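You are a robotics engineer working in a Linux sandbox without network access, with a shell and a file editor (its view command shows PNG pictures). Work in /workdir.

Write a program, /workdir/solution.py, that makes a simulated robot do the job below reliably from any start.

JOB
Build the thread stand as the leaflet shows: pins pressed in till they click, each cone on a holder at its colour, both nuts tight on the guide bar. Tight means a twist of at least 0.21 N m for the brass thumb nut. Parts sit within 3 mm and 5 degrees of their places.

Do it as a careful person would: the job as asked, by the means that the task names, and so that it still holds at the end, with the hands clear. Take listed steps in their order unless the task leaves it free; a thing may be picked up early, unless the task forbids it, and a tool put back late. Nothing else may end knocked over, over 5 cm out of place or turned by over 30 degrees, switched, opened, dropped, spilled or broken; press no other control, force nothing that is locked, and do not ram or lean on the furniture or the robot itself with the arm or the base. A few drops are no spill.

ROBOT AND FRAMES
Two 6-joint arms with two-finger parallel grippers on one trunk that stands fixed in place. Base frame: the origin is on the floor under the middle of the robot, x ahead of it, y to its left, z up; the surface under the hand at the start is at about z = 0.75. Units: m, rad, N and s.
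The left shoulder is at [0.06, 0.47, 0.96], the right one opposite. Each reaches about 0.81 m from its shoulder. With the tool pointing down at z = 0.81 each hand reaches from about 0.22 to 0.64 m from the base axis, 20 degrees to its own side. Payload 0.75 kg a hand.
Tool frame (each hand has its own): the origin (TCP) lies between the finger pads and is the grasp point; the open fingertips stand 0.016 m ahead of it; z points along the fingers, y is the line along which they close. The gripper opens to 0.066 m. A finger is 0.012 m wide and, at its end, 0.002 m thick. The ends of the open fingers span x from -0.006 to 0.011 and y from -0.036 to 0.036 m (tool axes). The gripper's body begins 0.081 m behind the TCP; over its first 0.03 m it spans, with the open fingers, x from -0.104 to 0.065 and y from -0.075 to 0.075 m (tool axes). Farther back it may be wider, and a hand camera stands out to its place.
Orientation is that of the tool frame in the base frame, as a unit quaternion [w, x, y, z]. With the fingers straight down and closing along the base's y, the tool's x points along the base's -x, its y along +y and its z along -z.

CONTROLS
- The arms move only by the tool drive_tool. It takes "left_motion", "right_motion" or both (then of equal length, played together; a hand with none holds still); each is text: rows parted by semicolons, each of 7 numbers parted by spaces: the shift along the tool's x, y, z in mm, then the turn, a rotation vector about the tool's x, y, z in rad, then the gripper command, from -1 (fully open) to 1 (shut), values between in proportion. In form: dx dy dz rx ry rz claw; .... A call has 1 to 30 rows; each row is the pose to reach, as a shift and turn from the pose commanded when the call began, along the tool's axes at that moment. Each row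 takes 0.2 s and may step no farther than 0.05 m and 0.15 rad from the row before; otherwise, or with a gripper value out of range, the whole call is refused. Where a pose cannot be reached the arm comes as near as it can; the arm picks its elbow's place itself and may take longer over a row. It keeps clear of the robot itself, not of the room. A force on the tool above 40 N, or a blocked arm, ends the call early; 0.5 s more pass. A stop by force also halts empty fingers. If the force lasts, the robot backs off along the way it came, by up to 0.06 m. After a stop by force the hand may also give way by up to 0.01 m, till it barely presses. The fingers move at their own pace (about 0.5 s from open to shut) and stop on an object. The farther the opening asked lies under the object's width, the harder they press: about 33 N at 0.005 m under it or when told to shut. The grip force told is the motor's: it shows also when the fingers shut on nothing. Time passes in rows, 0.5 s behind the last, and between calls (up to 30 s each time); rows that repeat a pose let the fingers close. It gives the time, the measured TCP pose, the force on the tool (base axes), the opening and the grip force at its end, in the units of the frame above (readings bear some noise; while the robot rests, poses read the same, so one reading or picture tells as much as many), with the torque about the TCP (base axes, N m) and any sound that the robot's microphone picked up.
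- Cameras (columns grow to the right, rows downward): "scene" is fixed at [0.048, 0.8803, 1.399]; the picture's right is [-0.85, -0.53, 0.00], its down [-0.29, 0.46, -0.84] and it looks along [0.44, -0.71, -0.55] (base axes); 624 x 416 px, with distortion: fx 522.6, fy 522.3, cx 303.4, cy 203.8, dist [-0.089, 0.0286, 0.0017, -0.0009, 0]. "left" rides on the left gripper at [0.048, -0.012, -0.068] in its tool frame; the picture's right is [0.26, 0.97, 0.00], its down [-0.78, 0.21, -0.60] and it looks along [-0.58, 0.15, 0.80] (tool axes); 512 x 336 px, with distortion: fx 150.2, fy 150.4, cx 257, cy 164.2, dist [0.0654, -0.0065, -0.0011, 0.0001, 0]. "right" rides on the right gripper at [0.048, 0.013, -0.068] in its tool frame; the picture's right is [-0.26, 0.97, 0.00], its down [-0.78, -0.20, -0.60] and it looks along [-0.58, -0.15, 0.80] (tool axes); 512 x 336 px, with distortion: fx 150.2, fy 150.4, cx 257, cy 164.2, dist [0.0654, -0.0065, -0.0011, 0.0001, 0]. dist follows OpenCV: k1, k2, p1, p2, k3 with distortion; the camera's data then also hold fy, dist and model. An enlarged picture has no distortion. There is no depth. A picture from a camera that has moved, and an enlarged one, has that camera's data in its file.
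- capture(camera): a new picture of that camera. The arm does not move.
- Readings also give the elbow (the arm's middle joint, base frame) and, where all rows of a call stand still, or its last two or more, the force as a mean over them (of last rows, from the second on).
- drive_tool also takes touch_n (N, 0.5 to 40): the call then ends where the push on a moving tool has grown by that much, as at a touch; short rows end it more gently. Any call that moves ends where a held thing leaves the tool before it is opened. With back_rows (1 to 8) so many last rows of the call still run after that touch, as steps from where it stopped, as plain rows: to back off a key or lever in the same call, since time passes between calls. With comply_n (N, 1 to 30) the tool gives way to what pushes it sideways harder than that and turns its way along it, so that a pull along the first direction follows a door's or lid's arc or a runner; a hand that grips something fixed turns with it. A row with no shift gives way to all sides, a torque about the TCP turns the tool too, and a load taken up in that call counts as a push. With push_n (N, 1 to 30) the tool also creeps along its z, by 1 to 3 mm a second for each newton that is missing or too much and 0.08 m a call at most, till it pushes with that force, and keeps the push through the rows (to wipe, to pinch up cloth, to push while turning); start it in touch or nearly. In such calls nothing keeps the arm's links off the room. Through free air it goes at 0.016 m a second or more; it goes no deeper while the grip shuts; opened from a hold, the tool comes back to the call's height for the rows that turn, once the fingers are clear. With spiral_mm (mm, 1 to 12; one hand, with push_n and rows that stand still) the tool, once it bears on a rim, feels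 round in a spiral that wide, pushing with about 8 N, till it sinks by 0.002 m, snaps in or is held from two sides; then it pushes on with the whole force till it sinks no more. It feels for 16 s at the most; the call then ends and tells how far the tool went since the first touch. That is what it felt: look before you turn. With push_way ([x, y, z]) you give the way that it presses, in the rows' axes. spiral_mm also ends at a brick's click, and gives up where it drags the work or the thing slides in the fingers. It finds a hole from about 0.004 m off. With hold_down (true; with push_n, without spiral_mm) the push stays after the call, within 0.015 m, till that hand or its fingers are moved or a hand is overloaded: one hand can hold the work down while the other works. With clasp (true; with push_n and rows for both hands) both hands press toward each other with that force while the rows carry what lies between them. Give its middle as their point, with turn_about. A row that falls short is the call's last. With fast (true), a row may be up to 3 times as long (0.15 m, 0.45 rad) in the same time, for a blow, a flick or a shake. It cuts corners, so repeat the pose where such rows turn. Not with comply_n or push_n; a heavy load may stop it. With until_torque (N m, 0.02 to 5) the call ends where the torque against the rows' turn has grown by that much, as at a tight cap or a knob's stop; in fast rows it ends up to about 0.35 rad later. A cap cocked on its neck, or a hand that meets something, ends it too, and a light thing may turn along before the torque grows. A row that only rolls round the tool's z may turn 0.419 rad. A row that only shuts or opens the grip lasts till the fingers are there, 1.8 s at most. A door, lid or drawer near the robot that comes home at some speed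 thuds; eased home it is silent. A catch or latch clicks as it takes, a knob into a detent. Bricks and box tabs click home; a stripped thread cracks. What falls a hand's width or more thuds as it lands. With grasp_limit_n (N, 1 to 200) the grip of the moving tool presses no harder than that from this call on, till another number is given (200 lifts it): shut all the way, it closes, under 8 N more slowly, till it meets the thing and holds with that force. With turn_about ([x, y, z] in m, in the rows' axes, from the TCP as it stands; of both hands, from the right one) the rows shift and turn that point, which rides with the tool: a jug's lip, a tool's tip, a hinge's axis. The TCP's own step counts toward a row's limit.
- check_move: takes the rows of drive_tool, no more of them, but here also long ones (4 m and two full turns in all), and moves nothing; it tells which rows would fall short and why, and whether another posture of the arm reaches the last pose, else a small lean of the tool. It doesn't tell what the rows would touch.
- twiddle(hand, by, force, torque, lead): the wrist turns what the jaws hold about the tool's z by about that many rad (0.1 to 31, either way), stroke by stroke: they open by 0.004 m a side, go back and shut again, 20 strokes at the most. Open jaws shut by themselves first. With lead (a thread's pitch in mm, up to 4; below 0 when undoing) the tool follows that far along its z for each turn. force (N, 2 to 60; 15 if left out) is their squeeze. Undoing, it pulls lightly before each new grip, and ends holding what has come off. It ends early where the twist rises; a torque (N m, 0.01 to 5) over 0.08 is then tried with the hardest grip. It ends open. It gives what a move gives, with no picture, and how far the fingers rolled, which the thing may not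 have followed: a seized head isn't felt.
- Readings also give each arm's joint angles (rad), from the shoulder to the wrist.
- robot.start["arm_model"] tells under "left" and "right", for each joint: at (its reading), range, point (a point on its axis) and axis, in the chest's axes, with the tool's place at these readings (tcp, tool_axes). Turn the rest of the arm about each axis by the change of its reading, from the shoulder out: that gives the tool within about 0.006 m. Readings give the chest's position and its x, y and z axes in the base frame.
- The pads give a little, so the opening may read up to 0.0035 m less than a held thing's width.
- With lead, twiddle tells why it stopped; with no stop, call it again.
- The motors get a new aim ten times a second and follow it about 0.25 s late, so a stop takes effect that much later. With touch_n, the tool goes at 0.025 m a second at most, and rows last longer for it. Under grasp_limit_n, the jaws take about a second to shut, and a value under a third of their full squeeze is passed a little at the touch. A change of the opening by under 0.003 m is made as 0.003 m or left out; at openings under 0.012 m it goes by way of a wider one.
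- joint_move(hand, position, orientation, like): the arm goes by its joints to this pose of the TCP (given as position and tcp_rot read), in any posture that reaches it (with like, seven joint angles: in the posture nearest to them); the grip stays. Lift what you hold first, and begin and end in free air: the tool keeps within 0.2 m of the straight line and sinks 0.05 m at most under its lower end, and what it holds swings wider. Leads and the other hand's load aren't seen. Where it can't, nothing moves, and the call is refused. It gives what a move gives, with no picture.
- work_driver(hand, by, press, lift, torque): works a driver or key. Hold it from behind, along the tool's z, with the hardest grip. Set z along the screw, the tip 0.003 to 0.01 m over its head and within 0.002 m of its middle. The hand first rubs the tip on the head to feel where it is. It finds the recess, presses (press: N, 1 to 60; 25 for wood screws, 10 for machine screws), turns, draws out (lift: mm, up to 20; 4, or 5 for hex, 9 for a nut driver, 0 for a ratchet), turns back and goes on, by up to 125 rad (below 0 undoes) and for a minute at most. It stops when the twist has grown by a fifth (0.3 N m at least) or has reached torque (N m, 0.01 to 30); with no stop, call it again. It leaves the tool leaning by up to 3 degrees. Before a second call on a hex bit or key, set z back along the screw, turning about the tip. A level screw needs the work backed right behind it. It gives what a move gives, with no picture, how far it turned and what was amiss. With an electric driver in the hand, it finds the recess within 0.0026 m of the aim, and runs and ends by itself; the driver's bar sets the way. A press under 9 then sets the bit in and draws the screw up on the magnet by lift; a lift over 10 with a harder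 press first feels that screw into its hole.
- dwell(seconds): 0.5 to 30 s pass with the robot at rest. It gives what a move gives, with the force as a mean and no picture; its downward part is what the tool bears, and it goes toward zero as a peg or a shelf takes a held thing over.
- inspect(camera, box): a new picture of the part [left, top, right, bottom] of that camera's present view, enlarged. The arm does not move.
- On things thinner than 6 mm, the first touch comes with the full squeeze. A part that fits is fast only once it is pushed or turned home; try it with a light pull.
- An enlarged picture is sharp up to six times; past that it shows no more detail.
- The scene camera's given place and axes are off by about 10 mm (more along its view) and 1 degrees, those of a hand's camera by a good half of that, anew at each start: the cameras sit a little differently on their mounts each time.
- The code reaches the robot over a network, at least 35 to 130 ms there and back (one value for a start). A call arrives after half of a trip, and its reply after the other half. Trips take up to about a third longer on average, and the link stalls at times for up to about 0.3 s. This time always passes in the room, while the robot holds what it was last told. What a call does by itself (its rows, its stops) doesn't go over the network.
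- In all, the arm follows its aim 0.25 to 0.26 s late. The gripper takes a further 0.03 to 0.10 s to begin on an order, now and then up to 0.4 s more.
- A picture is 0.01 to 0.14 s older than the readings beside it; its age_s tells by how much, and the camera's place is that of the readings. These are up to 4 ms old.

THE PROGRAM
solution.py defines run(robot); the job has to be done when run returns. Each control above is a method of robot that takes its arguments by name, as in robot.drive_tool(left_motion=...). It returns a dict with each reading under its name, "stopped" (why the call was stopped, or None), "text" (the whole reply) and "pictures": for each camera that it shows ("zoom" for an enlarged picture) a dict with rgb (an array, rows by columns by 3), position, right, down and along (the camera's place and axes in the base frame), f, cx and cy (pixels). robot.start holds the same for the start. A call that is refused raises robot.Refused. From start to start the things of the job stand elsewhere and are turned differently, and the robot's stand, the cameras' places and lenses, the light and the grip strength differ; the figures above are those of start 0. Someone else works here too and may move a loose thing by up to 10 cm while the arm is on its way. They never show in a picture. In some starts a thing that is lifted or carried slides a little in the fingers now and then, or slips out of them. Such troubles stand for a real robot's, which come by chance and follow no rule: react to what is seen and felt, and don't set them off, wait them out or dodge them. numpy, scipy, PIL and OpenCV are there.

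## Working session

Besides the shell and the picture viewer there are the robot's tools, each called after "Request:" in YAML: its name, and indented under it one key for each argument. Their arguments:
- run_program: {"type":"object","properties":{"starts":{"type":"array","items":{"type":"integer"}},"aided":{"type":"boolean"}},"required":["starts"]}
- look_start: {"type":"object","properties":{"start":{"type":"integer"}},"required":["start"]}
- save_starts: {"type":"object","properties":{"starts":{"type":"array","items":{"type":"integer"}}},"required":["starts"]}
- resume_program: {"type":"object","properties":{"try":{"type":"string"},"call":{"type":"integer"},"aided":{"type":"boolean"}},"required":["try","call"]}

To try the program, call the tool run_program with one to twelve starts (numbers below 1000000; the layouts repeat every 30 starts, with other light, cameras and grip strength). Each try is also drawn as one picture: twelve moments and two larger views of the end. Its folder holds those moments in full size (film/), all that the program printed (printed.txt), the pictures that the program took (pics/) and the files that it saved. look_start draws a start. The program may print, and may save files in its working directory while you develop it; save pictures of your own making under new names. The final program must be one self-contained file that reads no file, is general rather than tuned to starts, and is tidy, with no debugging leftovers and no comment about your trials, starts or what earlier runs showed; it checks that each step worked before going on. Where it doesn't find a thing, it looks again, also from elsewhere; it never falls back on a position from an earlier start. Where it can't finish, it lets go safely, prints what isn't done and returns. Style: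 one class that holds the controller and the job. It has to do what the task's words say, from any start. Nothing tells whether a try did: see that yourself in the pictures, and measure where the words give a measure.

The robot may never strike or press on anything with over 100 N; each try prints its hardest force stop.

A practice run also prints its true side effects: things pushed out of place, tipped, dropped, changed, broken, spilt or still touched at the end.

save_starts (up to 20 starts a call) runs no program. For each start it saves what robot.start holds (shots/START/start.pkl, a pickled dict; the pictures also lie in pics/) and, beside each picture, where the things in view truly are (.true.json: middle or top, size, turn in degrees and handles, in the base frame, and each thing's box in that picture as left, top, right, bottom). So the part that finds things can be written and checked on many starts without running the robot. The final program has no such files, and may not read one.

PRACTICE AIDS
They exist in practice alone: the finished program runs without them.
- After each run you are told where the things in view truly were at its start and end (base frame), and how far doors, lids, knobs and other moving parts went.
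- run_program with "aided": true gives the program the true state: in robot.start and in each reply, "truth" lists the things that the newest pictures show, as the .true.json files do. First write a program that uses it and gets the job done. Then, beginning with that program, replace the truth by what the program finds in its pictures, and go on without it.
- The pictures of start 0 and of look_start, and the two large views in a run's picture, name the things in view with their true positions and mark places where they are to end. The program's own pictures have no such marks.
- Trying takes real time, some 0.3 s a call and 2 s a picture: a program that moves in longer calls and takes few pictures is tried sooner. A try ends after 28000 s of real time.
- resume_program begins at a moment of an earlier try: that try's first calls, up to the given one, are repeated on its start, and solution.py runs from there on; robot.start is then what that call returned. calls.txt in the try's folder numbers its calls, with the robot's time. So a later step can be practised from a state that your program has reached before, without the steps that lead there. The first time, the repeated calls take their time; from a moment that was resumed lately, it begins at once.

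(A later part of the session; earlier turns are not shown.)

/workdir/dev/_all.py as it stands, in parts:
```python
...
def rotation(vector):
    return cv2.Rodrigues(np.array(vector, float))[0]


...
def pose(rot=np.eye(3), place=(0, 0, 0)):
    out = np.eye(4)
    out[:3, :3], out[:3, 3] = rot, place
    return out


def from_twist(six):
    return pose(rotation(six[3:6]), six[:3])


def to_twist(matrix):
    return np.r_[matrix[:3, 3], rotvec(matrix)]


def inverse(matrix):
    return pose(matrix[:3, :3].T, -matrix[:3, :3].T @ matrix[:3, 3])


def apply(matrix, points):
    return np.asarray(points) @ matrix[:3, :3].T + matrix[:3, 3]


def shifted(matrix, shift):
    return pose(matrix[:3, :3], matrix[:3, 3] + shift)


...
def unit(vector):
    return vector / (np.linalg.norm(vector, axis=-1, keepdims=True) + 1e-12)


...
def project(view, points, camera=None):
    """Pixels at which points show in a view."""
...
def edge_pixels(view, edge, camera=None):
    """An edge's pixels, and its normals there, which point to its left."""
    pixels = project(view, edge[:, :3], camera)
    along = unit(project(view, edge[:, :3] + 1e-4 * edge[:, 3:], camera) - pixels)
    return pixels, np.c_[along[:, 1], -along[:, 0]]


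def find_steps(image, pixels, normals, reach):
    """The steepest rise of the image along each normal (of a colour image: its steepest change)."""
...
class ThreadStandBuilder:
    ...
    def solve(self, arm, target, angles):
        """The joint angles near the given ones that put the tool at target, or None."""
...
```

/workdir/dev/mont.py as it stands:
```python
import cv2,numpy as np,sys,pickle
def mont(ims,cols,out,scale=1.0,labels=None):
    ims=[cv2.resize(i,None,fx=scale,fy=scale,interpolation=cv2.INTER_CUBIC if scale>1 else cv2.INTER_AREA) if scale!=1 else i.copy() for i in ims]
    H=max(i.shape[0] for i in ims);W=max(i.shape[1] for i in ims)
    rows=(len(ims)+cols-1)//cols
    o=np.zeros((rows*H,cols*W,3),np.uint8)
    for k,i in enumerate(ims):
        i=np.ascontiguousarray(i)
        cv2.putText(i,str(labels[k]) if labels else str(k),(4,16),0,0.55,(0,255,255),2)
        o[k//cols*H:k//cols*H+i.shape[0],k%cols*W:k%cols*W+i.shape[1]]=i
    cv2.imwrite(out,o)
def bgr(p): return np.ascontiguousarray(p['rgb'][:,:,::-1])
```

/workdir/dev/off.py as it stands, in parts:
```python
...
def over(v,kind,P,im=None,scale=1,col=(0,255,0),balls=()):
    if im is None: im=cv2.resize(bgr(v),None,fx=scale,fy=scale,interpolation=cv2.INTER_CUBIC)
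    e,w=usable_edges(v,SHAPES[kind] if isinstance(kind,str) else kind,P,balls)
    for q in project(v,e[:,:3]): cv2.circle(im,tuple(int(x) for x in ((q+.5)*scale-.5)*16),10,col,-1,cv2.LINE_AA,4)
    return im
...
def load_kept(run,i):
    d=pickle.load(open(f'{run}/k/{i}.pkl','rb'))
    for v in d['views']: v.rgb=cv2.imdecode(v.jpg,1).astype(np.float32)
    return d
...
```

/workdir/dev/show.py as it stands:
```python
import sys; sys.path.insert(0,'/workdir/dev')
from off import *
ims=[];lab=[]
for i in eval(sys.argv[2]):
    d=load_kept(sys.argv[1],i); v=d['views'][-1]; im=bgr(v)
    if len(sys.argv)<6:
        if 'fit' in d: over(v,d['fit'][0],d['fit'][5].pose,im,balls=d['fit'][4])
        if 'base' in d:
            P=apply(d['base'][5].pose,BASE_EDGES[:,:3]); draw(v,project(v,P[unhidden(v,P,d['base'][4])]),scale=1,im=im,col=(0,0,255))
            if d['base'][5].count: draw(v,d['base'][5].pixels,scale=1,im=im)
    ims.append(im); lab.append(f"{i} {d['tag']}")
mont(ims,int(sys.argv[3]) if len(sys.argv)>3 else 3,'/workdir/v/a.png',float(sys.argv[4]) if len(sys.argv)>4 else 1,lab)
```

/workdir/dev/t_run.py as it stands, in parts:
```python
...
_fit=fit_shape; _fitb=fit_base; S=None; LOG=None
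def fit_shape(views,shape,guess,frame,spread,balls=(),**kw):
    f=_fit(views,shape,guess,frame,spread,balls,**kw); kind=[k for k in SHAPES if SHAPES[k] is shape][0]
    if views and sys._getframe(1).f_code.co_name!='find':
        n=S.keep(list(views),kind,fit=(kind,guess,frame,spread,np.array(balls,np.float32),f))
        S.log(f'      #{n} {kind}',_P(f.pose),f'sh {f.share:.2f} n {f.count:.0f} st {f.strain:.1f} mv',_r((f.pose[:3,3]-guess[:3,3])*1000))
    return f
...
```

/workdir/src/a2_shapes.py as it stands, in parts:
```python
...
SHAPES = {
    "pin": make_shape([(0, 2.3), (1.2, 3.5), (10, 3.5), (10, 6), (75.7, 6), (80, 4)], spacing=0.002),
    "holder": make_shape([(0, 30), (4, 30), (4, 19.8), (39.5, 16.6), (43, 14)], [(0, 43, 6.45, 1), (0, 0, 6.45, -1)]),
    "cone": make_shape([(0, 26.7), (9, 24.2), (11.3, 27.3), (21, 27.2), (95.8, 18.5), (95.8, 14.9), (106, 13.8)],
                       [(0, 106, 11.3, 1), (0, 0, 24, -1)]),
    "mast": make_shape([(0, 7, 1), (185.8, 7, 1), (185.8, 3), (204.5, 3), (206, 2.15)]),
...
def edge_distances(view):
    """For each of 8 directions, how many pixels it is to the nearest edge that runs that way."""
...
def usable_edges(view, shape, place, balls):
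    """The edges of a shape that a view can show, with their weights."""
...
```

```bash
cd /workdir && grep -B9 -A3 '!! Setback' runs/048_start71/log.txt | grep -v 'reply' | cut -c1-140; awk '$1>=372 && $1<=440' runs/047_start72/log.txt | grep -v 'base n\|stops so far' | cut -c1-130 | sed -n '1,8p;20,200p' | head -64 | awk 'NR<=8 || NR>40'
```

```text
360 c205     move err [-1.6 1.7 1.5] [0.4 -0.2 0.3] F [-3 -10 -1] gap 0.0317
360 c206       #65 pin [308.2 92.2 760.4] ax [-1.5 3.2] yaw 45 sh 0.94 n 118 st 2.2 mv [-0.7 -1.2 -0.5]
362 c207     move err [1.7 -1.2 1.6] [0.1 -0.1 0.0] F [-5 -9 1] gap 0.0317
363 c208     move err [0.2 0.2 1.9] [0.3 -0.4 0.0] F [-2 -9 1] gap 0.0317
364 c209     move err [-0.8 -0.3 0.8] [-0.2 -0.0 -0.0] F [-4 -10 0] gap 0.0317
365 c210     grip [305.8 95.4 824.7] F [-2 -5 2] gap 0.0105
366 c211     move err [-2.3 -6.0 -21.7] [-1.8 1.1 -0.3] F [2 6 -12] gap 0.0107
366 c212       #66 pin [307.2 90.1 763.2] ax [-1.5 1.7] yaw 45 sh 0.82 n 44 st 3.0 mv [3.0 6.0 0.8]
368 c213 !! Setback a move was cut short: stopped in row 5 (right hand): the force on the tool passed its limit at 40 N (the readings are fr
370 c214     move err [-0.9 -0.1 4.4] [0.8 -0.1 -0.2] F [2 2 -5] gap 0.0107
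371 c215     travel right [0.308 0.018 0.854] [61 16 -1] err [-0.7 1.1 1.8] [0.5 0.0 0.3] F [4 9 -2] gap 0.0107
371 c216       #67 base n 97 sh 1.00 mv [0.1 -0.1 0.0 0.3 -0.3 0.0]
372 c217    peck -0.8 err [-0.9 1.7 0.8] [0.7 0.2 -0.0] F [-2 -2 13] gap 0.032
372 c218       #94 holder [352.9 -178.4 836.2] ax [-2.2 -3.1] yaw 80 sh 0.65 n 94 st 1.3 mv [1.6 1.4 0.4]
372 c218       #95 holder [352.8 -178.4 836.2] ax [-2.2 -3.0] yaw 81 sh 0.67 n 96 st 1.2 mv [1.5 1.4 0.4]
376 c219    peck -1.1 err [1.3 1.2 1.1] [0.7 -0.5 -0.1] F [-1 -1 15] gap 0.032
376 c220       #96 holder [347.6 -181.3 836.0] ax [0.8 0.8] yaw 80 sh 0.65 n 91 st 1.2 mv [-1.4 -1.1 -0.1]
376 c220       #97 holder [349.1 -180.1 836.3] ax [-1.6 -0.8] yaw 80 sh 0.64 n 92 st 0.3 mv [0.1 0.1 0.2]
379 c221    peck -1.0 err [1.7 1.3 1.0] [0.9 -0.1 -0.1] F [-3 -2 13] gap 0.032
379 c222       #98 holder [354.4 -182.5 836.6] ax [-2.9 -2.9] yaw 80 sh 0.68 n 98 st 1.2 mv [1.4 1.0 0.5]
427 c252    peck 0.5 err [1.5 2.1 -0.5] [0.8 -0.3 -0.1] F [-0 -2 13] gap 0.032
427 c253       #127 holder [349.7 -176.8 835.4] ax [-2.3 -0.6] yaw 81 sh 0.66 n 94 st 0.9 mv [0.2 0.0 0.4]
427 c253       #128 holder [348.4 -174.7 832.9] ax [-1.8 -2.6] yaw 81 sh 0.58 n 83 st 1.0 mv [-1.1 2.1 -2.1]
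431 c254    peck -0.5 err [0.5 2.7 0.5] [1.1 -0.3 0.2] F [1 -0 14] gap 0.032
431 c255       #129 holder [352.6 -179.8 836.0] ax [-0.7 -1.2] yaw 80 sh 0.63 n 90 st 0.3 mv [0.4 -0.2 0.0]
431 c255       #130 holder [352.6 -179.8 836.0] ax [-0.7 -1.2] yaw 80 sh 0.64 n 91 st 0.1 mv [0.4 -0.2 0.0]
434 c256    peck 7.8 err [-0.1 0.0 -7.8] [0.0 -0.1 0.3] F [2 -0 2] gap 0.032
434 c257       #131 holder [350.8 -177.4 827.7] ax [-0.5 -0.2] yaw 81 sh 0.61 n 88 st 0.3 mv [-0.3 0.1 0.0]
434 c257       #132 holder [349.5 -175.3 825.3] ax [-0.1 -2.2] yaw 81 sh 0.58 n 83 st 0.9 mv [-1.7 2.2 -2.4]
437 c258 !! Setback a move was cut short: stopped in row 9 (right hand): the force on the tool passed its limit at 47 N (the readi
439 c259     move err [1.7 1.2 5.0] [0.1 -1.0 0.2] F [0 0 -3] gap 0.0354
440 c260     travel right [0.351 -0.180 0.886] [155 35 -3] err [0.8 0.6 3.2] [-0.2 -0.6 0.2] F [0 1 2] gap 0.0354
440 c262       #134 holder [351.2 -177.4 857.9] ax [-1.8 -3.1] yaw 80 sh 0.42 n 61 st 3.8 mv [-0.3 2.5 5.2]
440 c262       #135 holder [352.3 -180.5 863.3] ax [-1.9 3.6] yaw 80 sh 0.92 n 85 st 3.8 mv [0.8 -0.6 10.6]
```

```bash
cd /workdir && awk '$1>=335 && $1<=371' runs/047_start72/log.txt | grep -v 'stops so far' | cut -c1-140 | tail -22; python3 dev/show.py runs/047_start72 '[86,88,91,94,131,135]' 3 0.8
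```

```text
345 c202       #79 holder [347.3 -180.4 833.0] ax [2.2 -1.9] yaw 81 sh 0.60 n 89 st 0.6 mv [-3.2 0.9 -2.5]
348 c203    peck -0.1 err [0.6 3.4 0.1] [1.3 0.1 -0.1] F [3 0 14] gap 0.032
348 c204       #80 holder [350.0 -178.4 835.3] ax [0.6 -1.8] yaw 80 sh 0.59 n 84 st 0.6 mv [0.1 -0.3 0.1]
348 c204       #81 holder [349.9 -178.4 835.3] ax [0.6 -1.8] yaw 80 sh 0.61 n 87 st 0.2 mv [0.1 -0.3 0.1]
352 c205    peck -0.7 err [-0.1 2.0 0.7] [0.7 -0.0 -0.1] F [0 -2 14] gap 0.032
352 c206       #82 holder [349.6 -181.4 835.9] ax [-0.2 -1.3] yaw 80 sh 0.64 n 92 st 0.2 mv [-0.3 0.2 0.2]
352 c206       #83 holder [351.1 -180.2 836.2] ax [-2.2 -3.0] yaw 79 sh 0.64 n 92 st 1.1 mv [1.1 1.4 0.5]
355 c207    peck -0.5 err [-0.2 1.9 0.5] [0.7 0.1 -0.1] F [-3 -2 13] gap 0.032
355 c208       #84 holder [350.5 -179.2 835.9] ax [0.5 -1.3] yaw 80 sh 0.61 n 88 st 0.5 mv [-0.2 0.1 0.4]
355 c208       #85 holder [352.1 -177.9 836.3] ax [-1.7 -3.2] yaw 81 sh 0.65 n 93 st 1.2 mv [1.5 1.4 0.8]
358 c209    peck -1.3 err [2.4 2.0 1.3] [1.0 -0.1 -0.3] F [2 -1 16] gap 0.032
358 c210       #86 holder [350.5 -180.6 835.7] ax [-0.6 -1.4] yaw 80 sh 0.61 n 87 st 0.4 mv [-0.1 -0.0 -0.6]
358 c210       #87 holder [350.5 -180.6 835.8] ax [-0.5 -1.4] yaw 79 sh 0.63 n 90 st 0.2 mv [-0.1 -0.0 -0.6]
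362 c211    peck -0.7 err [0.9 2.2 0.7] [1.0 -0.4 0.2] F [1 -1 14] gap 0.032
362 c212       #88 holder [352.8 -181.1 835.9] ax [-1.0 -1.4] yaw 81 sh 0.65 n 93 st 0.4 mv [0.0 -0.1 0.2]
362 c212       #89 holder [354.5 -179.8 836.6] ax [-2.7 -3.4] yaw 80 sh 0.62 n 88 st 1.2 mv [1.7 1.3 0.8]
365 c213    peck -0.7 err [0.7 2.0 0.7] [0.6 0.0 -0.1] F [0 -1 13] gap 0.032
365 c214       #90 holder [350.0 -178.3 835.6] ax [-0.2 -1.3] yaw 80 sh 0.64 n 91 st 0.2 mv [-0.1 0.0 -0.1]
365 c214       #91 holder [350.0 -178.3 835.6] ax [-0.3 -1.3] yaw 80 sh 0.64 n 92 st 0.2 mv [-0.0 0.0 -0.1]
369 c215    peck -0.8 err [1.5 2.6 0.8] [0.9 -0.2 -0.0] F [0 0 15] gap 0.032
369 c216       #92 holder [350.4 -182.0 835.7] ax [-0.5 -1.2] yaw 80 sh 0.62 n 87 st 0.2 mv [-0.1 -0.1 -0.1]
369 c216       #93 holder [350.4 -182.0 835.7] ax [-0.5 -1.2] yaw 80 sh 0.62 n 89 st 0.2 mv [-0.1 -0.1 -0.1]
```

View /workdir/v/a.png

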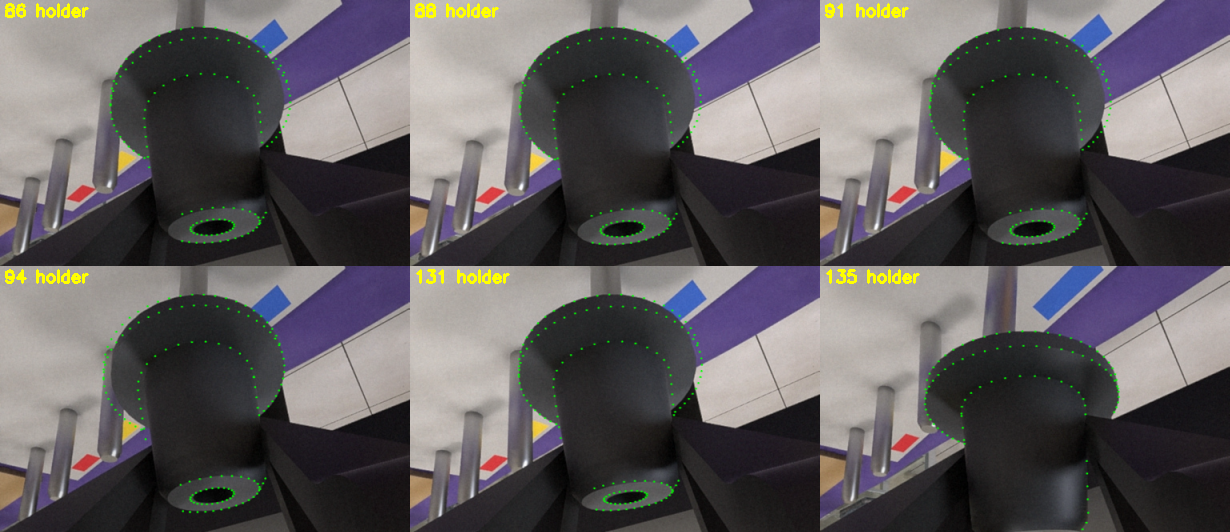

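```bash
cd /workdir && cat dev/off.py | head -40; ls runs/047_start72/k | wc -l
```

```text
import sys,pickle,glob,os
sys.path.insert(0,'/workdir/dev')
src=''.join(open(f).read() for f in sorted(glob.glob('/workdir/src/*.py')) if not os.path.basename(f).startswith('z'))
exec(compile(src,'/workdir/dev/_all.py','exec')); open('/workdir/dev/_all.py','w').write(src)
from mont import mont
class Fake:
    def __init__(s,n): s.start=pickle.load(open(f'/workdir/shots/{n}/start.pkl','rb'))
def builder(n): return ThreadStandBuilder(Fake(n))
def bgr(v): return np.ascontiguousarray(v.rgb.astype(np.uint8)[:,:,::-1])
def draw(v,uv,ok=None,scale=2,im=None,col=None):
    if im is None: im=cv2.resize(bgr(v),None,fx=scale,fy=scale,interpolation=cv2.INTER_CUBIC)
    for i,q in enumerate(np.reshape(uv,(-1,2))):
        if abs(q).max()<3000: cv2.circle(im,tuple(int(x) for x in ((q+.5)*scale-.5)*16),int(16*1.2),col or ((0,255,0) if ok is None or ok[i] else (0,0,255)),-1,cv2.LINE_AA,4)
    return im
np.set_printoptions(suppress=True,linewidth=170)
def over(v,kind,P,im=None,scale=1,col=(0,255,0),balls=()):
    if im is None: im=cv2.resize(bgr(v),None,fx=scale,fy=scale,interpolation=cv2.INTER_CUBIC)
    e,w=usable_edges(v,SHAPES[kind] if isinstance(kind,str) else kind,P,balls)
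    for q in project(v,e[:,:3]): cv2.circle(im,tuple(int(x) for x in ((q+.5)*scale-.5)*16),10,col,-1,cv2.LINE_AA,4)
    return im
def rep(f):
    return f'{np.round(f.pose[:3,3]*1000,1)} ax {np.round(np.degrees(f.pose[:2,2]),1)} yaw {np.degrees(heading(f.pose)):.1f} share {f.share:.2f} n {f.count:.0f} strain {f.strain:.1f} doubt {np.round(f.doubt[:3]*1000,2)} {np.round(np.degrees(f.doubt[3:]),2)}'
def load_survey(run):
    n=int(run.split('start')[-1]); s=builder(n%30); d=pickle.load(open(run+'/survey.pkl','rb'))
    s.arms=d['arms']; s.stations=d['stations']; s.sightings=d['sightings']; s.base=s.stations[-1]
    for v in d['views']: v.rgb=v.rgb.astype(np.float32)
    return s,d['views']
def mosaic(views,z=TABLE):
    P=level_grid(z).reshape(-1,3); A=[]
    for v in views:
        ok=unhidden(v,P,()); c=np.full((len(P),3),np.nan); u=project(v,P[ok])
        c[ok]=np.stack([ndimage.map_coordinates(v.rgb[...,k],u[:,::-1].T,order=1) for k in range(3)],1)*205/v.white; A.append(c)
    import warnings; warnings.simplefilter('ignore')
    return np.ascontiguousarray(np.nan_to_num(np.nanmedian(A,0)).clip(0,255).reshape(*GRID.shape[:2],3).astype(np.uint8)[::-1,::-1,::-1])
def gpx(p,k=1): return (int((GRID.shape[1]-1-(p[1]-GRID[0,0,1])/CELL+.5)*k),int((GRID.shape[0]-1-(p[0]-GRID[0,0,0])/CELL+.5)*k))
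def load_kept(run,i):
    d=pickle.load(open(f'{run}/k/{i}.pkl','rb'))
    for v in d['views']: v.rgb=cv2.imdecode(v.jpg,1).astype(np.float32)
    return d
def load_cp(run,c):
326
```

```bash
cd /workdir && python3 - <<'E'
f='src/a2_shapes.py'; s=open(f).read()
i=s.index('def fit_shape(')
s=s[:i]+'''def fit_shape(views, shape, guess, frame, spread, balls=()):
    """The pose of a shape near guess that best explains the edges in the views.

    spread tells how far it may lie off, along and about the axes of frame. The result holds the
    pose and the share of the shape's edges that were found there.
    """
    random, spread = np.random.default_rng(0), np.array(spread, float)

    def placed(x):
        return frame @ from_twist(x * spread) @ inverse(frame) @ guess

    def linearised(x):
        rows = []
        for view in views:
            edge, weight = usable_edges(view, shape, placed(x), balls)
            pixels, normals = edge_pixels(view, edge)
            local = apply(inverse(placed(x)), edge[:, :3])
            slopes = [(project(view, apply(placed(x + d), local)) - pixels) / 0.01 for d in 0.01 * np.eye(6)]
            if len(edge):
                rows.append((view, pixels, normals, np.stack(slopes, -1), weight))
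        return rows

    def refined(x, reaches):
        share = 0.0
        for reach in reaches:
            rows = []
            for view, pixels, normals, slopes, weight in linearised(x):
                found, strength = find_steps(view.rgb, pixels, normals, reach)
                rows.append((((found - pixels) * normals).sum(1), (slopes * normals[:, :, None]).sum(1), weight,
                             strength > 2.5 * view.noise))
            if not rows:
                break
            (miss, slope, weight, strong), step = map(np.concatenate, zip(*rows)), np.zeros(6)
            for _ in range(5):
                trust = weight * strong / (1 + ((miss - slope @ step) / (0.35 * reach if reach < 4 else reach)) ** 2) ** 2
                step = np.linalg.solve(slope.T @ (slope * trust[:, None]) + np.eye(6), slope.T @ (trust * miss) - x)
            x = x + step
            share = (weight * strong * (np.abs(miss - slope @ step) < 1.2)).sum() / (weight.sum() + 1e-9)
        return SimpleNamespace(pose=placed(x), share=share)

    x, cloud = np.zeros(6), random.normal(size=(2400, 6)) * 1.2
    for shrink in 0.6 ** np.arange(7):
        cost, total = np.zeros(len(cloud)), 1e-9
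        for view, pixels, normals, slopes, weight in linearised(x):
            maps = edge_distances(view)
            way = np.round(np.arctan2(normals[:, 1], normals[:, 0]) * 8 / np.pi).astype(int) % 8
            alike = np.abs(normals @ normals.T) > 0.85
            weight = weight / (alike @ weight + 1) ** 0.6
            pick = np.argsort(random.random(len(weight)) / (weight + 1e-9))[:130]
            weight, way = weight * weight.sum() / (weight[pick].sum() + 1e-9), way[pick]
            moved = (pixels[pick, :, None] + slopes[pick] @ (cloud - x).T + 0.5).astype(int)
            distance = maps[way[:, None], np.clip(moved[:, 1], 0, maps.shape[1] - 1),
                            np.clip(moved[:, 0], 0, maps.shape[2] - 1)]
            limit = np.clip(0.5 * shrink * np.sqrt((slopes ** 2).sum(2).mean()), 2.5, 14)
            cost += weight[pick] @ np.minimum(distance / limit, 1)
            total += weight[pick].sum()
        best = cloud[np.argsort(cost / total + 0.004 * (cloud ** 2).sum(1))[:40]]
        x = best[0]
        cloud = np.vstack([best, best[random.integers(0, 40, 900)] + 0.3 * shrink * random.normal(size=(900, 6))
                           + 0.3 * (best[random.integers(0, 40, 900)] - best[random.integers(0, 40, 900)])])

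    near = refined(x, (3, 2, 2))
    wide = refined(x, (12, 8, 5, 3, 2, 2)) if near.share < 0.85 else near
    return wide if wide.share > near.share + 0.04 else near
'''
open(f,'w').write(s)
E
sed -i "s/f'sh {f.share:.2f} n {f.count:.0f} st {f.strain:.1f} mv'/f'sh {f.share:.2f} mv'/" dev/t_run.py
cat > dev/o4.py <<'E'
from off import *
run=sys.argv[1]
for i in eval(sys.argv[2]):
    d=load_kept(run,i)
    if 'fit' not in d: continue
    kind,guess,frame,spread,balls,f=d['fit']
    if f.share>float(sys.argv[3]): continue
    g=fit_shape(d['views'],SHAPES[kind],guess,frame,spread,balls)
    if len(sys.argv)>4 and abs(g.share-f.share)<0.06: continue
    print(i,kind,f'{f.share:.2f} -> {g.share:.2f}',np.round((g.pose-f.pose)[:3,3]*1000,1),np.round(np.degrees(f.pose[:2,2]),1),np.round(np.degrees(g.pose[:2,2]),1))
E
python3 dev/o4.py runs/047_start72 'range(70,100,2)' 1
```

```text
70 holder 0.97 -> 0.97 [ 0.  0. -0.] [-0.4 -0.2] [-0.4 -0.3]
72 holder 0.98 -> 0.97 [-0. -0.  0.] [-0.3 -0.3] [-0.3 -0.3]
74 holder 0.62 -> 0.63 [0. 0. 0.] [-1.  -3.1] [-1.  -3.1]
76 holder 0.71 -> 0.72 [-0.  0.  0.] [-2.4 -1.6] [-2.4 -1.6]
78 holder 0.61 -> 0.61 [1.  1.3 0. ] [1.6 0.4] [-0.6 -1.1]
80 holder 0.59 -> 0.62 [-0.  0. -0.] [ 0.6 -1.8] [ 0.5 -1.8]
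82 holder 0.64 -> 0.64 [ 0.1 -0.1 -0. ] [-0.2 -1.3] [-0.8 -1.2]
84 holder 0.61 -> 0.61 [ 0.1 -0.1 -0. ] [ 0.5 -1.3] [ 0.1 -1.2]
86 holder 0.61 -> 0.59 [-0.  0.  0.] [-0.6 -1.4] [-0.4 -1.5]
88 holder 0.65 -> 0.68 [ 0.   0.1 -0. ] [-1.  -1.4] [-1.2 -1.4]
90 holder 0.64 -> 0.64 [ 0.  -0.1  0. ] [-0.2 -1.3] [-0.3 -1.2]
92 holder 0.62 -> 0.63 [-0.  0. -0.] [-0.5 -1.2] [-0.5 -1.2]
94 holder 0.65 -> 0.64 [-1.7 -1.2 -0.5] [-2.2 -3.1] [-0.1 -1.2]
96 holder 0.65 -> 0.63 [ 0. -0. -0.] [0.8 0.8] [0.6 0.9]
98 holder 0.68 -> 0.68 [-0. -0. -0.] [-2.9 -2.9] [-2.9 -2.8]
```

```bash
cd /workdir && awk '$1>=312 && $1<=344' runs/047_start72/log.txt | grep -v 'stops so far\|base n' | cut -c1-150 | tail -17; cat > dev/o5.py <<'E'
from off import *
ims=[]
for i in (74,86):
    d=load_kept('runs/047_start72',i); kind,guess,frame,spread,balls,f=d['fit']; v=d['views'][0]; res=[]
    for back in (0,.003,.006):
      for t in (-.15,0,.15):
        G=shifted(frame@pose(rotation([0,t,0]))@inverse(frame)@f.pose,back*unit(f.pose[:3,3]-v.pose[:3,3]))
        g=fit_shape([v],SHAPES[kind],G,frame,(.002,.002,.002,.06,.06,.04),balls); res.append((g.share,g.pose))
    print(np.round([r[0] for r in res],2)); sh,P=max(res,key=lambda r:r[0]); print(np.round(to_twist(inverse(frame)@P@inverse(guess)@frame)*[1000,1000,1000,57,57,57],1))
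    ims.append(over(v,kind,P,scale=1.2))
cv2.imwrite('v/a.png',np.hstack(ims))
E
python3 dev/o5.py
```

```text
327 c186     travel right [0.325 0.127 0.896] [75 35 0] err [0.8 0.6 1.6] [0.5 -0.3 0.0] F [-4 -9 2] gap 0.0554
327 c188       #69 holder [339.0 170.8 760.5] ax [-0.3 -0.2] yaw -0 sh 0.96 n 170 st 1.1 mv [3.1 1.7 2.3]
327 c188       #70 holder [339.0 170.8 760.5] ax [-0.4 -0.2] yaw -0 sh 0.97 n 172 st 0.9 mv [3.1 1.7 2.4]
329 c189     move err [2.2 0.6 -0.1] [0.2 -0.3 -0.0] F [-4 -9 1] gap 0.0554
329 c190       #71 holder [339.1 171.1 760.7] ax [-0.3 -0.3] yaw 0 sh 0.96 n 165 st 0.3 mv [0.1 0.4 0.3]
329 c190       #72 holder [339.1 171.1 760.7] ax [-0.3 -0.3] yaw 2 sh 0.98 n 169 st 0.3 mv [0.1 0.4 0.2]
331 c191     move err [-0.1 -1.0 0.1] [-0.3 0.3 -0.1] F [-5 -12 2] gap 0.0554
332 c192     move err [-0.1 -0.2 -2.6] [-0.0 -0.2 0.1] F [1 1 2] gap 0.0554
332 c193     move err [-0.2 1.3 2.4] [0.2 -0.0 0.0] F [-0 1 -2] gap 0.0554
334 c194     grip [338.8 173.7 801.9] F [0 1 -2] gap 0.0323
335 c195     move err [0.5 0.5 0.3] [-0.2 0.1 -0.3] F [0 1 -4] gap 0.0323
335 c196       #73 holder [338.6 174.9 795.5] ax [1.2 -1.8] yaw -0 sh 0.68 n 96 st 1.0 mv [-0.5 1.5 -0.3]
335 c196       #74 holder [340.3 176.8 792.8] ax [-1.0 -3.1] yaw 0 sh 0.62 n 91 st 0.7 mv [1.2 3.4 -3.0]
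340 c197     travel right [0.348 -0.181 0.887] [157 34 -3] err [-1.1 0.1 0.5] [-0.2 0.1 -0.3] F [1 0 2] gap 0.0323
340 c199       #76 holder [347.9 -180.1 849.9] ax [-2.4 -1.6] yaw 79 sh 0.71 n 101 st 1.7 mv [0.4 0.5 -0.6]
340 c199       #77 holder [344.8 -179.1 846.9] ax [0.5 -2.2] yaw 81 sh 0.53 n 77 st 1.6 mv [-2.7 1.5 -3.6]
342 c200     move err [-1.1 -0.2 -0.1] [-0.0 0.2 0.1] F [-6 -4 -0] gap 0.0323
[0.62 0.59 0.61 0.61 0.61 0.65 0.59 0.62 0.63]
[ 0.9 -0.1 -0.3  0.7  0.3  0.3]
[0.57 0.59 0.64 0.59 0.6  0.63 0.51 0.63 0.64]
[ 0.5  0.2 -0.7 -0.2  0.8 -0.5]
```

View /workdir/v/a.png

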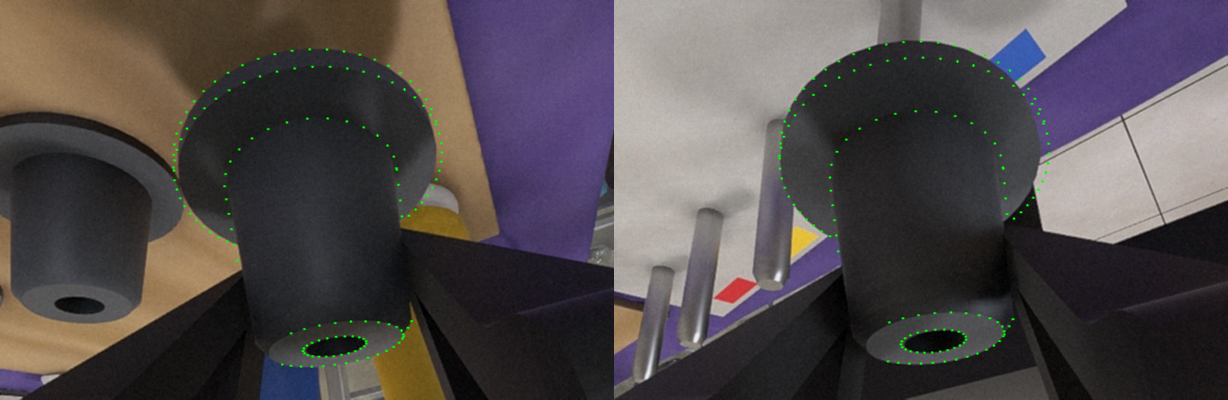

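```bash
cd /workdir && cat > dev/o5.py <<'E'
from off import *
for i in (72,74,86,135):
    d=load_kept('runs/047_start72',i); kind,guess,frame,spread,balls,f=d['fit']; v=d['views'][0]
    print(i,v.f,v.fy,v.cx,v.cy,v.dist,v.rgb.shape,np.round(apply(inverse(v.pose),f.pose[:3,3])*1000))
    fy=v.fy
    for k in (0.97,1,1.02,1.04,1.06):
        v.fy=fy*k; g=fit_shape([v],SHAPES[kind],f.pose,frame,(.003,.002,.003,.06,.06,.04),balls); print('  ',k,round(g.share,2),np.round(to_twist(inverse(frame)@g.pose@inverse(guess)@frame)*[1000,1000,1000,57,57,57],1))
E
python3 dev/o5.py; ls runs/047_start72/pics | head -3; ls runs/047_start72/pics | wc -l
```

```text
72 440.2 440.2 282.1 406.5 [0. 0. 0. 0. 0.] (333, 512, 3) [ -7. -75. 129.]
   0.97 0.78 [-0.8 -1.7  0.3 -1.2  0.1  1. ]
   1 0.96 [ 0.1  0.3  0.3  0.1 -0.   1.6]
   1.02 0.9 [ 0.6  1.1  0.8  0.7 -0.4  2. ]
   1.04 0.68 [ 1.9  2.9 -0.3 -0.2 -1.1  0.8]
   1.06 0.66 [ 0.8  0.8  1.7 -1.1  0.   2.4]
74 341.5 341.5 281.8 278.8 [0. 0. 0. 0. 0.] (333, 512, 3) [ -7. -39. 100.]
   0.97 0.58 [ 1.5  0.3 -3.6 -0.4 -2.1  0.8]
   1 0.6 [ 2.3  0.  -3.3 -0.6 -2.   1.3]
   1.02 0.71 [ 2.  -0.3 -0.7  1.1 -0.1  0.6]
   1.04 0.76 [ 3.2 -1.  -1.3  0.8 -0.8 -0.4]
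   1.06 0.73 [ 4.3 -0.7 -1.5 -0.   0.4  1.3]
86 345.4 345.4 271.7 275.8 [0. 0. 0. 0. 0.] (333, 512, 3) [ -6. -38.  97.]
   0.97 0.55 [-0.   0.5 -4.2 -2.1 -2.7  0.6]
   1 0.59 [ 0.1  0.1 -0.6  0.  -0.   0. ]
   1.02 0.65 [ 1.4  0.  -1.  -0.8  0.9 -0.3]
   1.04 0.7 [ 2.6 -0.1 -1.5 -1.4  1.1  1.3]
   1.06 0.7 [ 4.  -0.4 -2.1 -2.   1.5  0.5]
135 347.8 347.8 272.9 277.7 [0. 0. 0. 0. 0.] (333, 512, 3) [ -5. -28.  92.]
   0.97 0.8 [-0.3 -2.   9.8  2.8  1.8  0.2]
   1 0.89 [ 0.3 -2.3 10.4  3.1  2.3  0.4]
   1.02 0.9 [ 0.8 -2.5 10.8  3.2  2.7  0.6]
   1.04 0.9 [ 1.1 -2.6 11.2  3.3  3.   0.8]
   1.06 0.85 [ 1.5 -2.7 11.6  3.3  3.4  0.7]
000_left.json
000_left.png
000_right.json
548
```

```bash
cd /workdir && wc -l src/*.py && cat src/a1_head.py && cat mk.sh
```

```text
   260 src/a1_head.py
   212 src/a2_shapes.py
   105 src/a3_space.py
   142 src/a4_maps.py
   252 src/b_arm.py
   241 src/c_plan.py
   219 src/d0_survey.py
   366 src/d_handle.py
   104 src/e_base.py
   111 src/f_job.py
  2012 total
"""Builds the thread stand of the leaflet with two arms, guided by the hand cameras.

Poses are 4 x 4 matrices in the robot's base frame, lengths are in metres.
"""
from contextlib import suppress
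from itertools import product
from types import SimpleNamespace

import cv2
import numpy as np
from scipy import ndimage
from scipy.optimize import least_squares
from scipy.spatial.distance import cdist
from scipy.spatial.transform import Rotation

HANDS = ("left", "right")
TABLE = 0.75
UP = np.array([0.0, 0.0, 1.0])
DOWN = np.diag([-1.0, 1.0, -1.0])
OPEN = 0.066
SAFE_HEIGHT = 0.878

# The twist to be read at the wrist for a tight nut: 0.21 N m, and a margin for the joint's friction.
TIGHT = 0.32

# The arms: readings of the six real joints, and how far each trails its aim
# (rad per N m of weight; rad of friction; rad of friction per N m).
JOINTS = [0, 1, 3, 4, 5, 6]
SAG = np.array([0, 2.55, 2.6, 18, 10, 0]) / 1000
FRICTION = np.array([2.5, 3.2, 3.2, 3.0, 3.6, 3.3]) / 1000
LOAD_FRICTION = np.array([0, 1.5, 1.6, 5, 6, 0]) / 1000
UPPER_ARM, FOREARM, HAND_LENGTH = 0.306, 0.3, 0.2

# Corners of a finger in the tool's frame (mm), y counted from its gripping face.
FINGER = [(x, y, z) for z, half, thick in ((17, 7.5, 4), (-20, 14, 18), (-45, 20, 39), (-62, 22, 39))
          for x in (-half, half) for y in (-0.5, thick)]

# The stand's base, in its own frame: x along it, z up from the table.
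PLATE = np.array([0.155, 0.067, 0.016])
HOLES = np.array([[x, -0.013, 0.016] for x in (-0.108, -0.036, 0.036, 0.108)])
MARKS = HOLES * [1, 0, 1] + [0, -0.056, 0]
SOCKETS = np.array([[x, 0.047, 0.056] for x in (-0.135, 0.135)])

# Where the foot of each part is to end, in the base's frame and in the leaflet's order.
SEATS = {"pin": HOLES - UP * 0.010, "holder": HOLES, "cone": HOLES + UP * 0.004, "mast": SOCKETS - UP * 0.04,
         "bar": SOCKETS.mean(0, keepdims=True) + UP * 0.146, "nut": SOCKETS + UP * 0.154}

# Ways to hold each kind of part, the best first: the height above its foot in mm, and the lean of the
# fingers from its axis in degrees. ROLLS are sideways leans that a hold may have besides, and SHIFTS
# are further holds that only serve to turn a part over.
HOLDS = {"pin": [(64, 20), (64, 10), (64, 30), (60, 38), (55, 46), (50, 55)],
         "holder": [(34, lean) for lean in (5, -5, 15, 25, 35, 45)],
         "cone": [(84, lean) for lean in (5, -5, 15, 25, 35, 45)],
         "mast": [(137, 15), (138, 5), (132, 23), (124, 30)],
         "bar": [(13, lean) for lean in (0, 10, 20, 30, 40)],
         "nut": [(21, lean) for lean in (0, 10, 20, 30, 40)],
         "socket": [(-9, lean) for lean in (10, 0, 20, 30, 40, 48)]}
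ROLLS = {"bar": (8, -8, 16, -16)}
SHIFTS = {"cone": [(72, lean * way) for lean in (45, 55, 65, 80, 97, 115, 130) for way in (1, -1)]}

# spins: in how many turns a part is the same; width: what the fingers hold; opening: their gap round it;
# rise: the lift that frees it; depth: how far it slides into its seat; sure: the share of its edges
# that a picture of it shows at least; play: how far it may turn between the pads.
KINDS = {name: SimpleNamespace(**dict(zip("spins width opening rise depth sure play".split(), row))) for name, *row in (
    ("pin", 24, 0.012, 0.032, 0.04, 0.010, 0.45, 0.02),
    ("holder", 24, 0.033, 0.056, 0.03, 0.070, 0.62, 0.04),
    ("cone", 24, 0.044, 0.064, 0.03, 0.066, 0.55, 0.04),
    ("mast", 4, 0.014, 0.036, 0.055, 0.040, 0.42, 0.008),
    ("bar", 2, 0.024, 0.036, 0.03, 0.020, 0.55, 0.02),
    ("nut", 24, 0.027, 0.046, 0.03, 0.012, 0.6, 0.04),
    ("socket", 4, 0.028, 0.054, 0.04, 0.0, 0.0, 0.0))}

# Level offsets that cover a widening disc evenly, for seeking a hole.
SPIRAL = np.array([[np.cos(2.4 * k), np.sin(2.4 * k), 0] for k in range(24)]) * np.sqrt(np.arange(24))[:, None]


def rotation(vector):
    return cv2.Rodrigues(np.array(vector, float))[0]


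def rotvec(matrix):
    return Rotation.from_matrix(matrix[:3, :3]).as_rotvec()


def pose(rot=np.eye(3), place=(0, 0, 0)):
    out = np.eye(4)
    out[:3, :3], out[:3, 3] = rot, place
    return out


def from_twist(six):
    return pose(rotation(six[3:6]), six[:3])


def to_twist(matrix):
    return np.r_[matrix[:3, 3], rotvec(matrix)]


def inverse(matrix):
    return pose(matrix[:3, :3].T, -matrix[:3, :3].T @ matrix[:3, 3])


def apply(matrix, points):
    return np.asarray(points) @ matrix[:3, :3].T + matrix[:3, 3]


def shifted(matrix, shift):
    return pose(matrix[:3, :3], matrix[:3, 3] + shift)


def flat_pose(x, y, yaw, z=TABLE):
    return pose(rotation(UP * yaw), (x, y, z))


def heading(matrix):
    return np.arctan2(matrix[1, 0], matrix[0, 0])


def wrap(angle):
    return (angle + np.pi) % (2 * np.pi) - np.pi


def unit(vector):
    return vector / (np.linalg.norm(vector, axis=-1, keepdims=True) + 1e-12)


def square_up(matrix):
    u, _, vt = np.linalg.svd(matrix)
    return u @ vt


def hand_rotation(yaw, pitch=0.0):
    """Fingers down, the camera looking towards yaw, the fingers leaning that way by pitch."""
    return rotation(UP * yaw) @ rotation([0, -pitch, 0]) @ DOWN


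def flattened(matrix):
    return flat_pose(*matrix[:2, 3], heading(matrix))


def tilt_of(matrix):
    return np.arccos(np.clip(matrix[2, 2], -1, 1))


def blend(a, b, t):
    """The pose a share t of the way from a to b."""
    turn = rotvec(b[:3, :3] @ a[:3, :3].T)
    return pose(rotation(turn * t) @ a[:3, :3], a[:3, 3] + t * (b[:3, 3] - a[:3, 3]))


def project(view, points, camera=None):
    """Pixels at which points show in a view."""
    local = apply(inverse(view.pose if camera is None else camera), points)
    depth = np.maximum(local[..., 2], 1e-4)
    x, y = local[..., 0] / depth, local[..., 1] / depth
    k1, k2, p1, p2 = view.dist[:4]
    r2 = np.minimum(x * x + y * y, 5)
    gain = 1 + k1 * r2 + k2 * r2 * r2
    return np.stack([view.f * (x * gain + 2 * p1 * x * y + p2 * (r2 + 2 * x * x)) + view.cx,
                     view.fy * (y * gain + p1 * (r2 + 2 * y * y) + 2 * p2 * x * y) + view.cy], -1)


def rays(view, pixels):
    lens = np.array([[view.f, 0, view.cx], [0, view.fy, view.cy], [0, 0, 1]])
    flat = cv2.undistortPointsIter(np.array(pixels, float).reshape(-1, 1, 2), lens, view.dist,
                                   None, None, (3, 30, 1e-8))[:, 0]
    return unit(np.c_[flat, np.ones(len(flat))]) @ view.pose[:3, :3].T


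def on_level(view, pixels, z):
    """Where the rays through pixels meet the level z."""
    way, eye = rays(view, pixels), view.pose[:3, 3]
    return eye + way * ((z - eye[2]) / np.minimum(way[:, 2], -1e-3))[:, None]


def in_picture(view, pixels, margin=3):
    size = np.array(view.rgb.shape[1::-1])
    return ((pixels > margin) & (pixels < size - 1 - margin)).all(-1)


def sample(image, pixels):
    grid = np.asarray(pixels, np.float32)
    single = grid.ndim == 2
    grid = np.ascontiguousarray(grid[:, None] if single else grid)
    out = cv2.remap(image, grid, None, cv2.INTER_LINEAR, borderMode=cv2.BORDER_REPLICATE)
    return out[:, 0] if single else out


def line_edge(a, b, count, margin=0.12):
    """An edge is an array of rows: a point on it and its direction there."""
    a, b = np.array(a, float), np.array(b, float)
    share = np.linspace(margin, 1 - margin, count)[:, None]
    return np.c_[a + (b - a) * share, np.tile(unit(b - a), (count, 1))]


def box_edge(centre, half, counts, sense=1, margin=0.15):
    """A level rectangle; with sense 1 its inside lies to the left, seen from above."""
    corners = np.array(centre) + np.array([[-1, -1, 0], [1, -1, 0], [1, 1, 0], [-1, 1, 0]]) * [*half[:2], 0]
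    sides = [line_edge(corners[i], corners[(i + 1) % 4], counts[i % 2], margin) for i in range(4)]
    return np.vstack(sides) * [1, 1, 1, sense, sense, sense]


def ring_edge(centre, radius, count, sense=1):
    """A level circle; with sense 1 its inside lies to the left, seen from above."""
    angle = np.arange(count) * 2 * np.pi / count
    out = np.c_[np.cos(angle), np.sin(angle), 0 * angle]
    return np.c_[np.array(centre) + radius * out, sense * np.cross(UP, out)]


def moved_edge(matrix, edge):
    return np.c_[apply(matrix, edge[:, :3]), edge[:, 3:] @ matrix[:3, :3].T]


def edge_pixels(view, edge, camera=None):
    """An edge's pixels, and its normals there, which point to its left."""
    pixels = project(view, edge[:, :3], camera)
    along = unit(project(view, edge[:, :3] + 1e-4 * edge[:, 3:], camera) - pixels)
    return pixels, np.c_[along[:, 1], -along[:, 0]]


def find_steps(image, pixels, normals, reach):
    """The steepest rise of the image along each normal (of a colour image: its steepest change)."""
    offsets = np.arange(-reach - 2, reach + 2.01, 0.5)
    along = np.c_[-normals[:, 1], normals[:, 0]]
    grid = pixels[:, None] + normals[:, None] * offsets[None, :, None]
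    profile = sum(sample(image, grid + k * along[:, None]) for k in (-1, 0, 1)) / 3
    slope = 2 * ndimage.gaussian_filter1d(profile, 1.6, axis=1, order=1)
    if slope.ndim == 3:
        slope = np.linalg.norm(slope, axis=2)
    peak = np.zeros(slope.shape, bool)
    peak[:, 4:-4] = (slope[:, 4:-4] >= slope[:, 3:-5]) & (slope[:, 4:-4] >= slope[:, 5:-3])
    score = np.maximum(slope, 0) * peak * np.exp(-0.5 * (offsets / reach) ** 2)
    best = np.clip(score.argmax(1), 1, len(offsets) - 2)
    row = np.arange(len(pixels))
    before, top, after = slope[row, best - 1], slope[row, best], slope[row, best + 1]
    strength = top * (score[row, best] > 0)
    fine = np.clip(0.25 * (before - after) / np.minimum(before - 2 * top + after, -1e-6), -0.5, 0.5)
    return pixels + normals * (offsets[best] + fine)[:, None], strength


def base_edges():
    """The edges of the base, with its light faces to their left."""
    edges = [box_edge((0, 0, PLATE[2]), PLATE, (30, 14), margin=0.04)]
    edges += [box_edge(mark, (0.01985, 0.00685), (6, 4), -1) for mark in MARKS]
    edges += [ring_edge(hole, 0.0036, 16, -1) for hole in HOLES]
    for socket in SOCKETS:
        edges += [box_edge(socket, (0.014, 0.014), (7, 7)), box_edge(socket, (0.0073, 0.0073), (5, 5), -1)]
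    return np.vstack(edges)


BASE_EDGES = base_edges()


class Unfinished(Exception):
    """A step of the job could not be done."""


class Setback(Unfinished):
    """A step went wrong in a way that another try may put right."""

#!/bin/bash
# usage: mk.sh dev/eN.py ["python settings"]
cd /workdir; (cat $(ls src/*.py | grep -v '/z') dev/t_common.py; echo "$2"; cat $1 dev/t_run.py) > solution.py; python3 dev/lint.py solution.py
```

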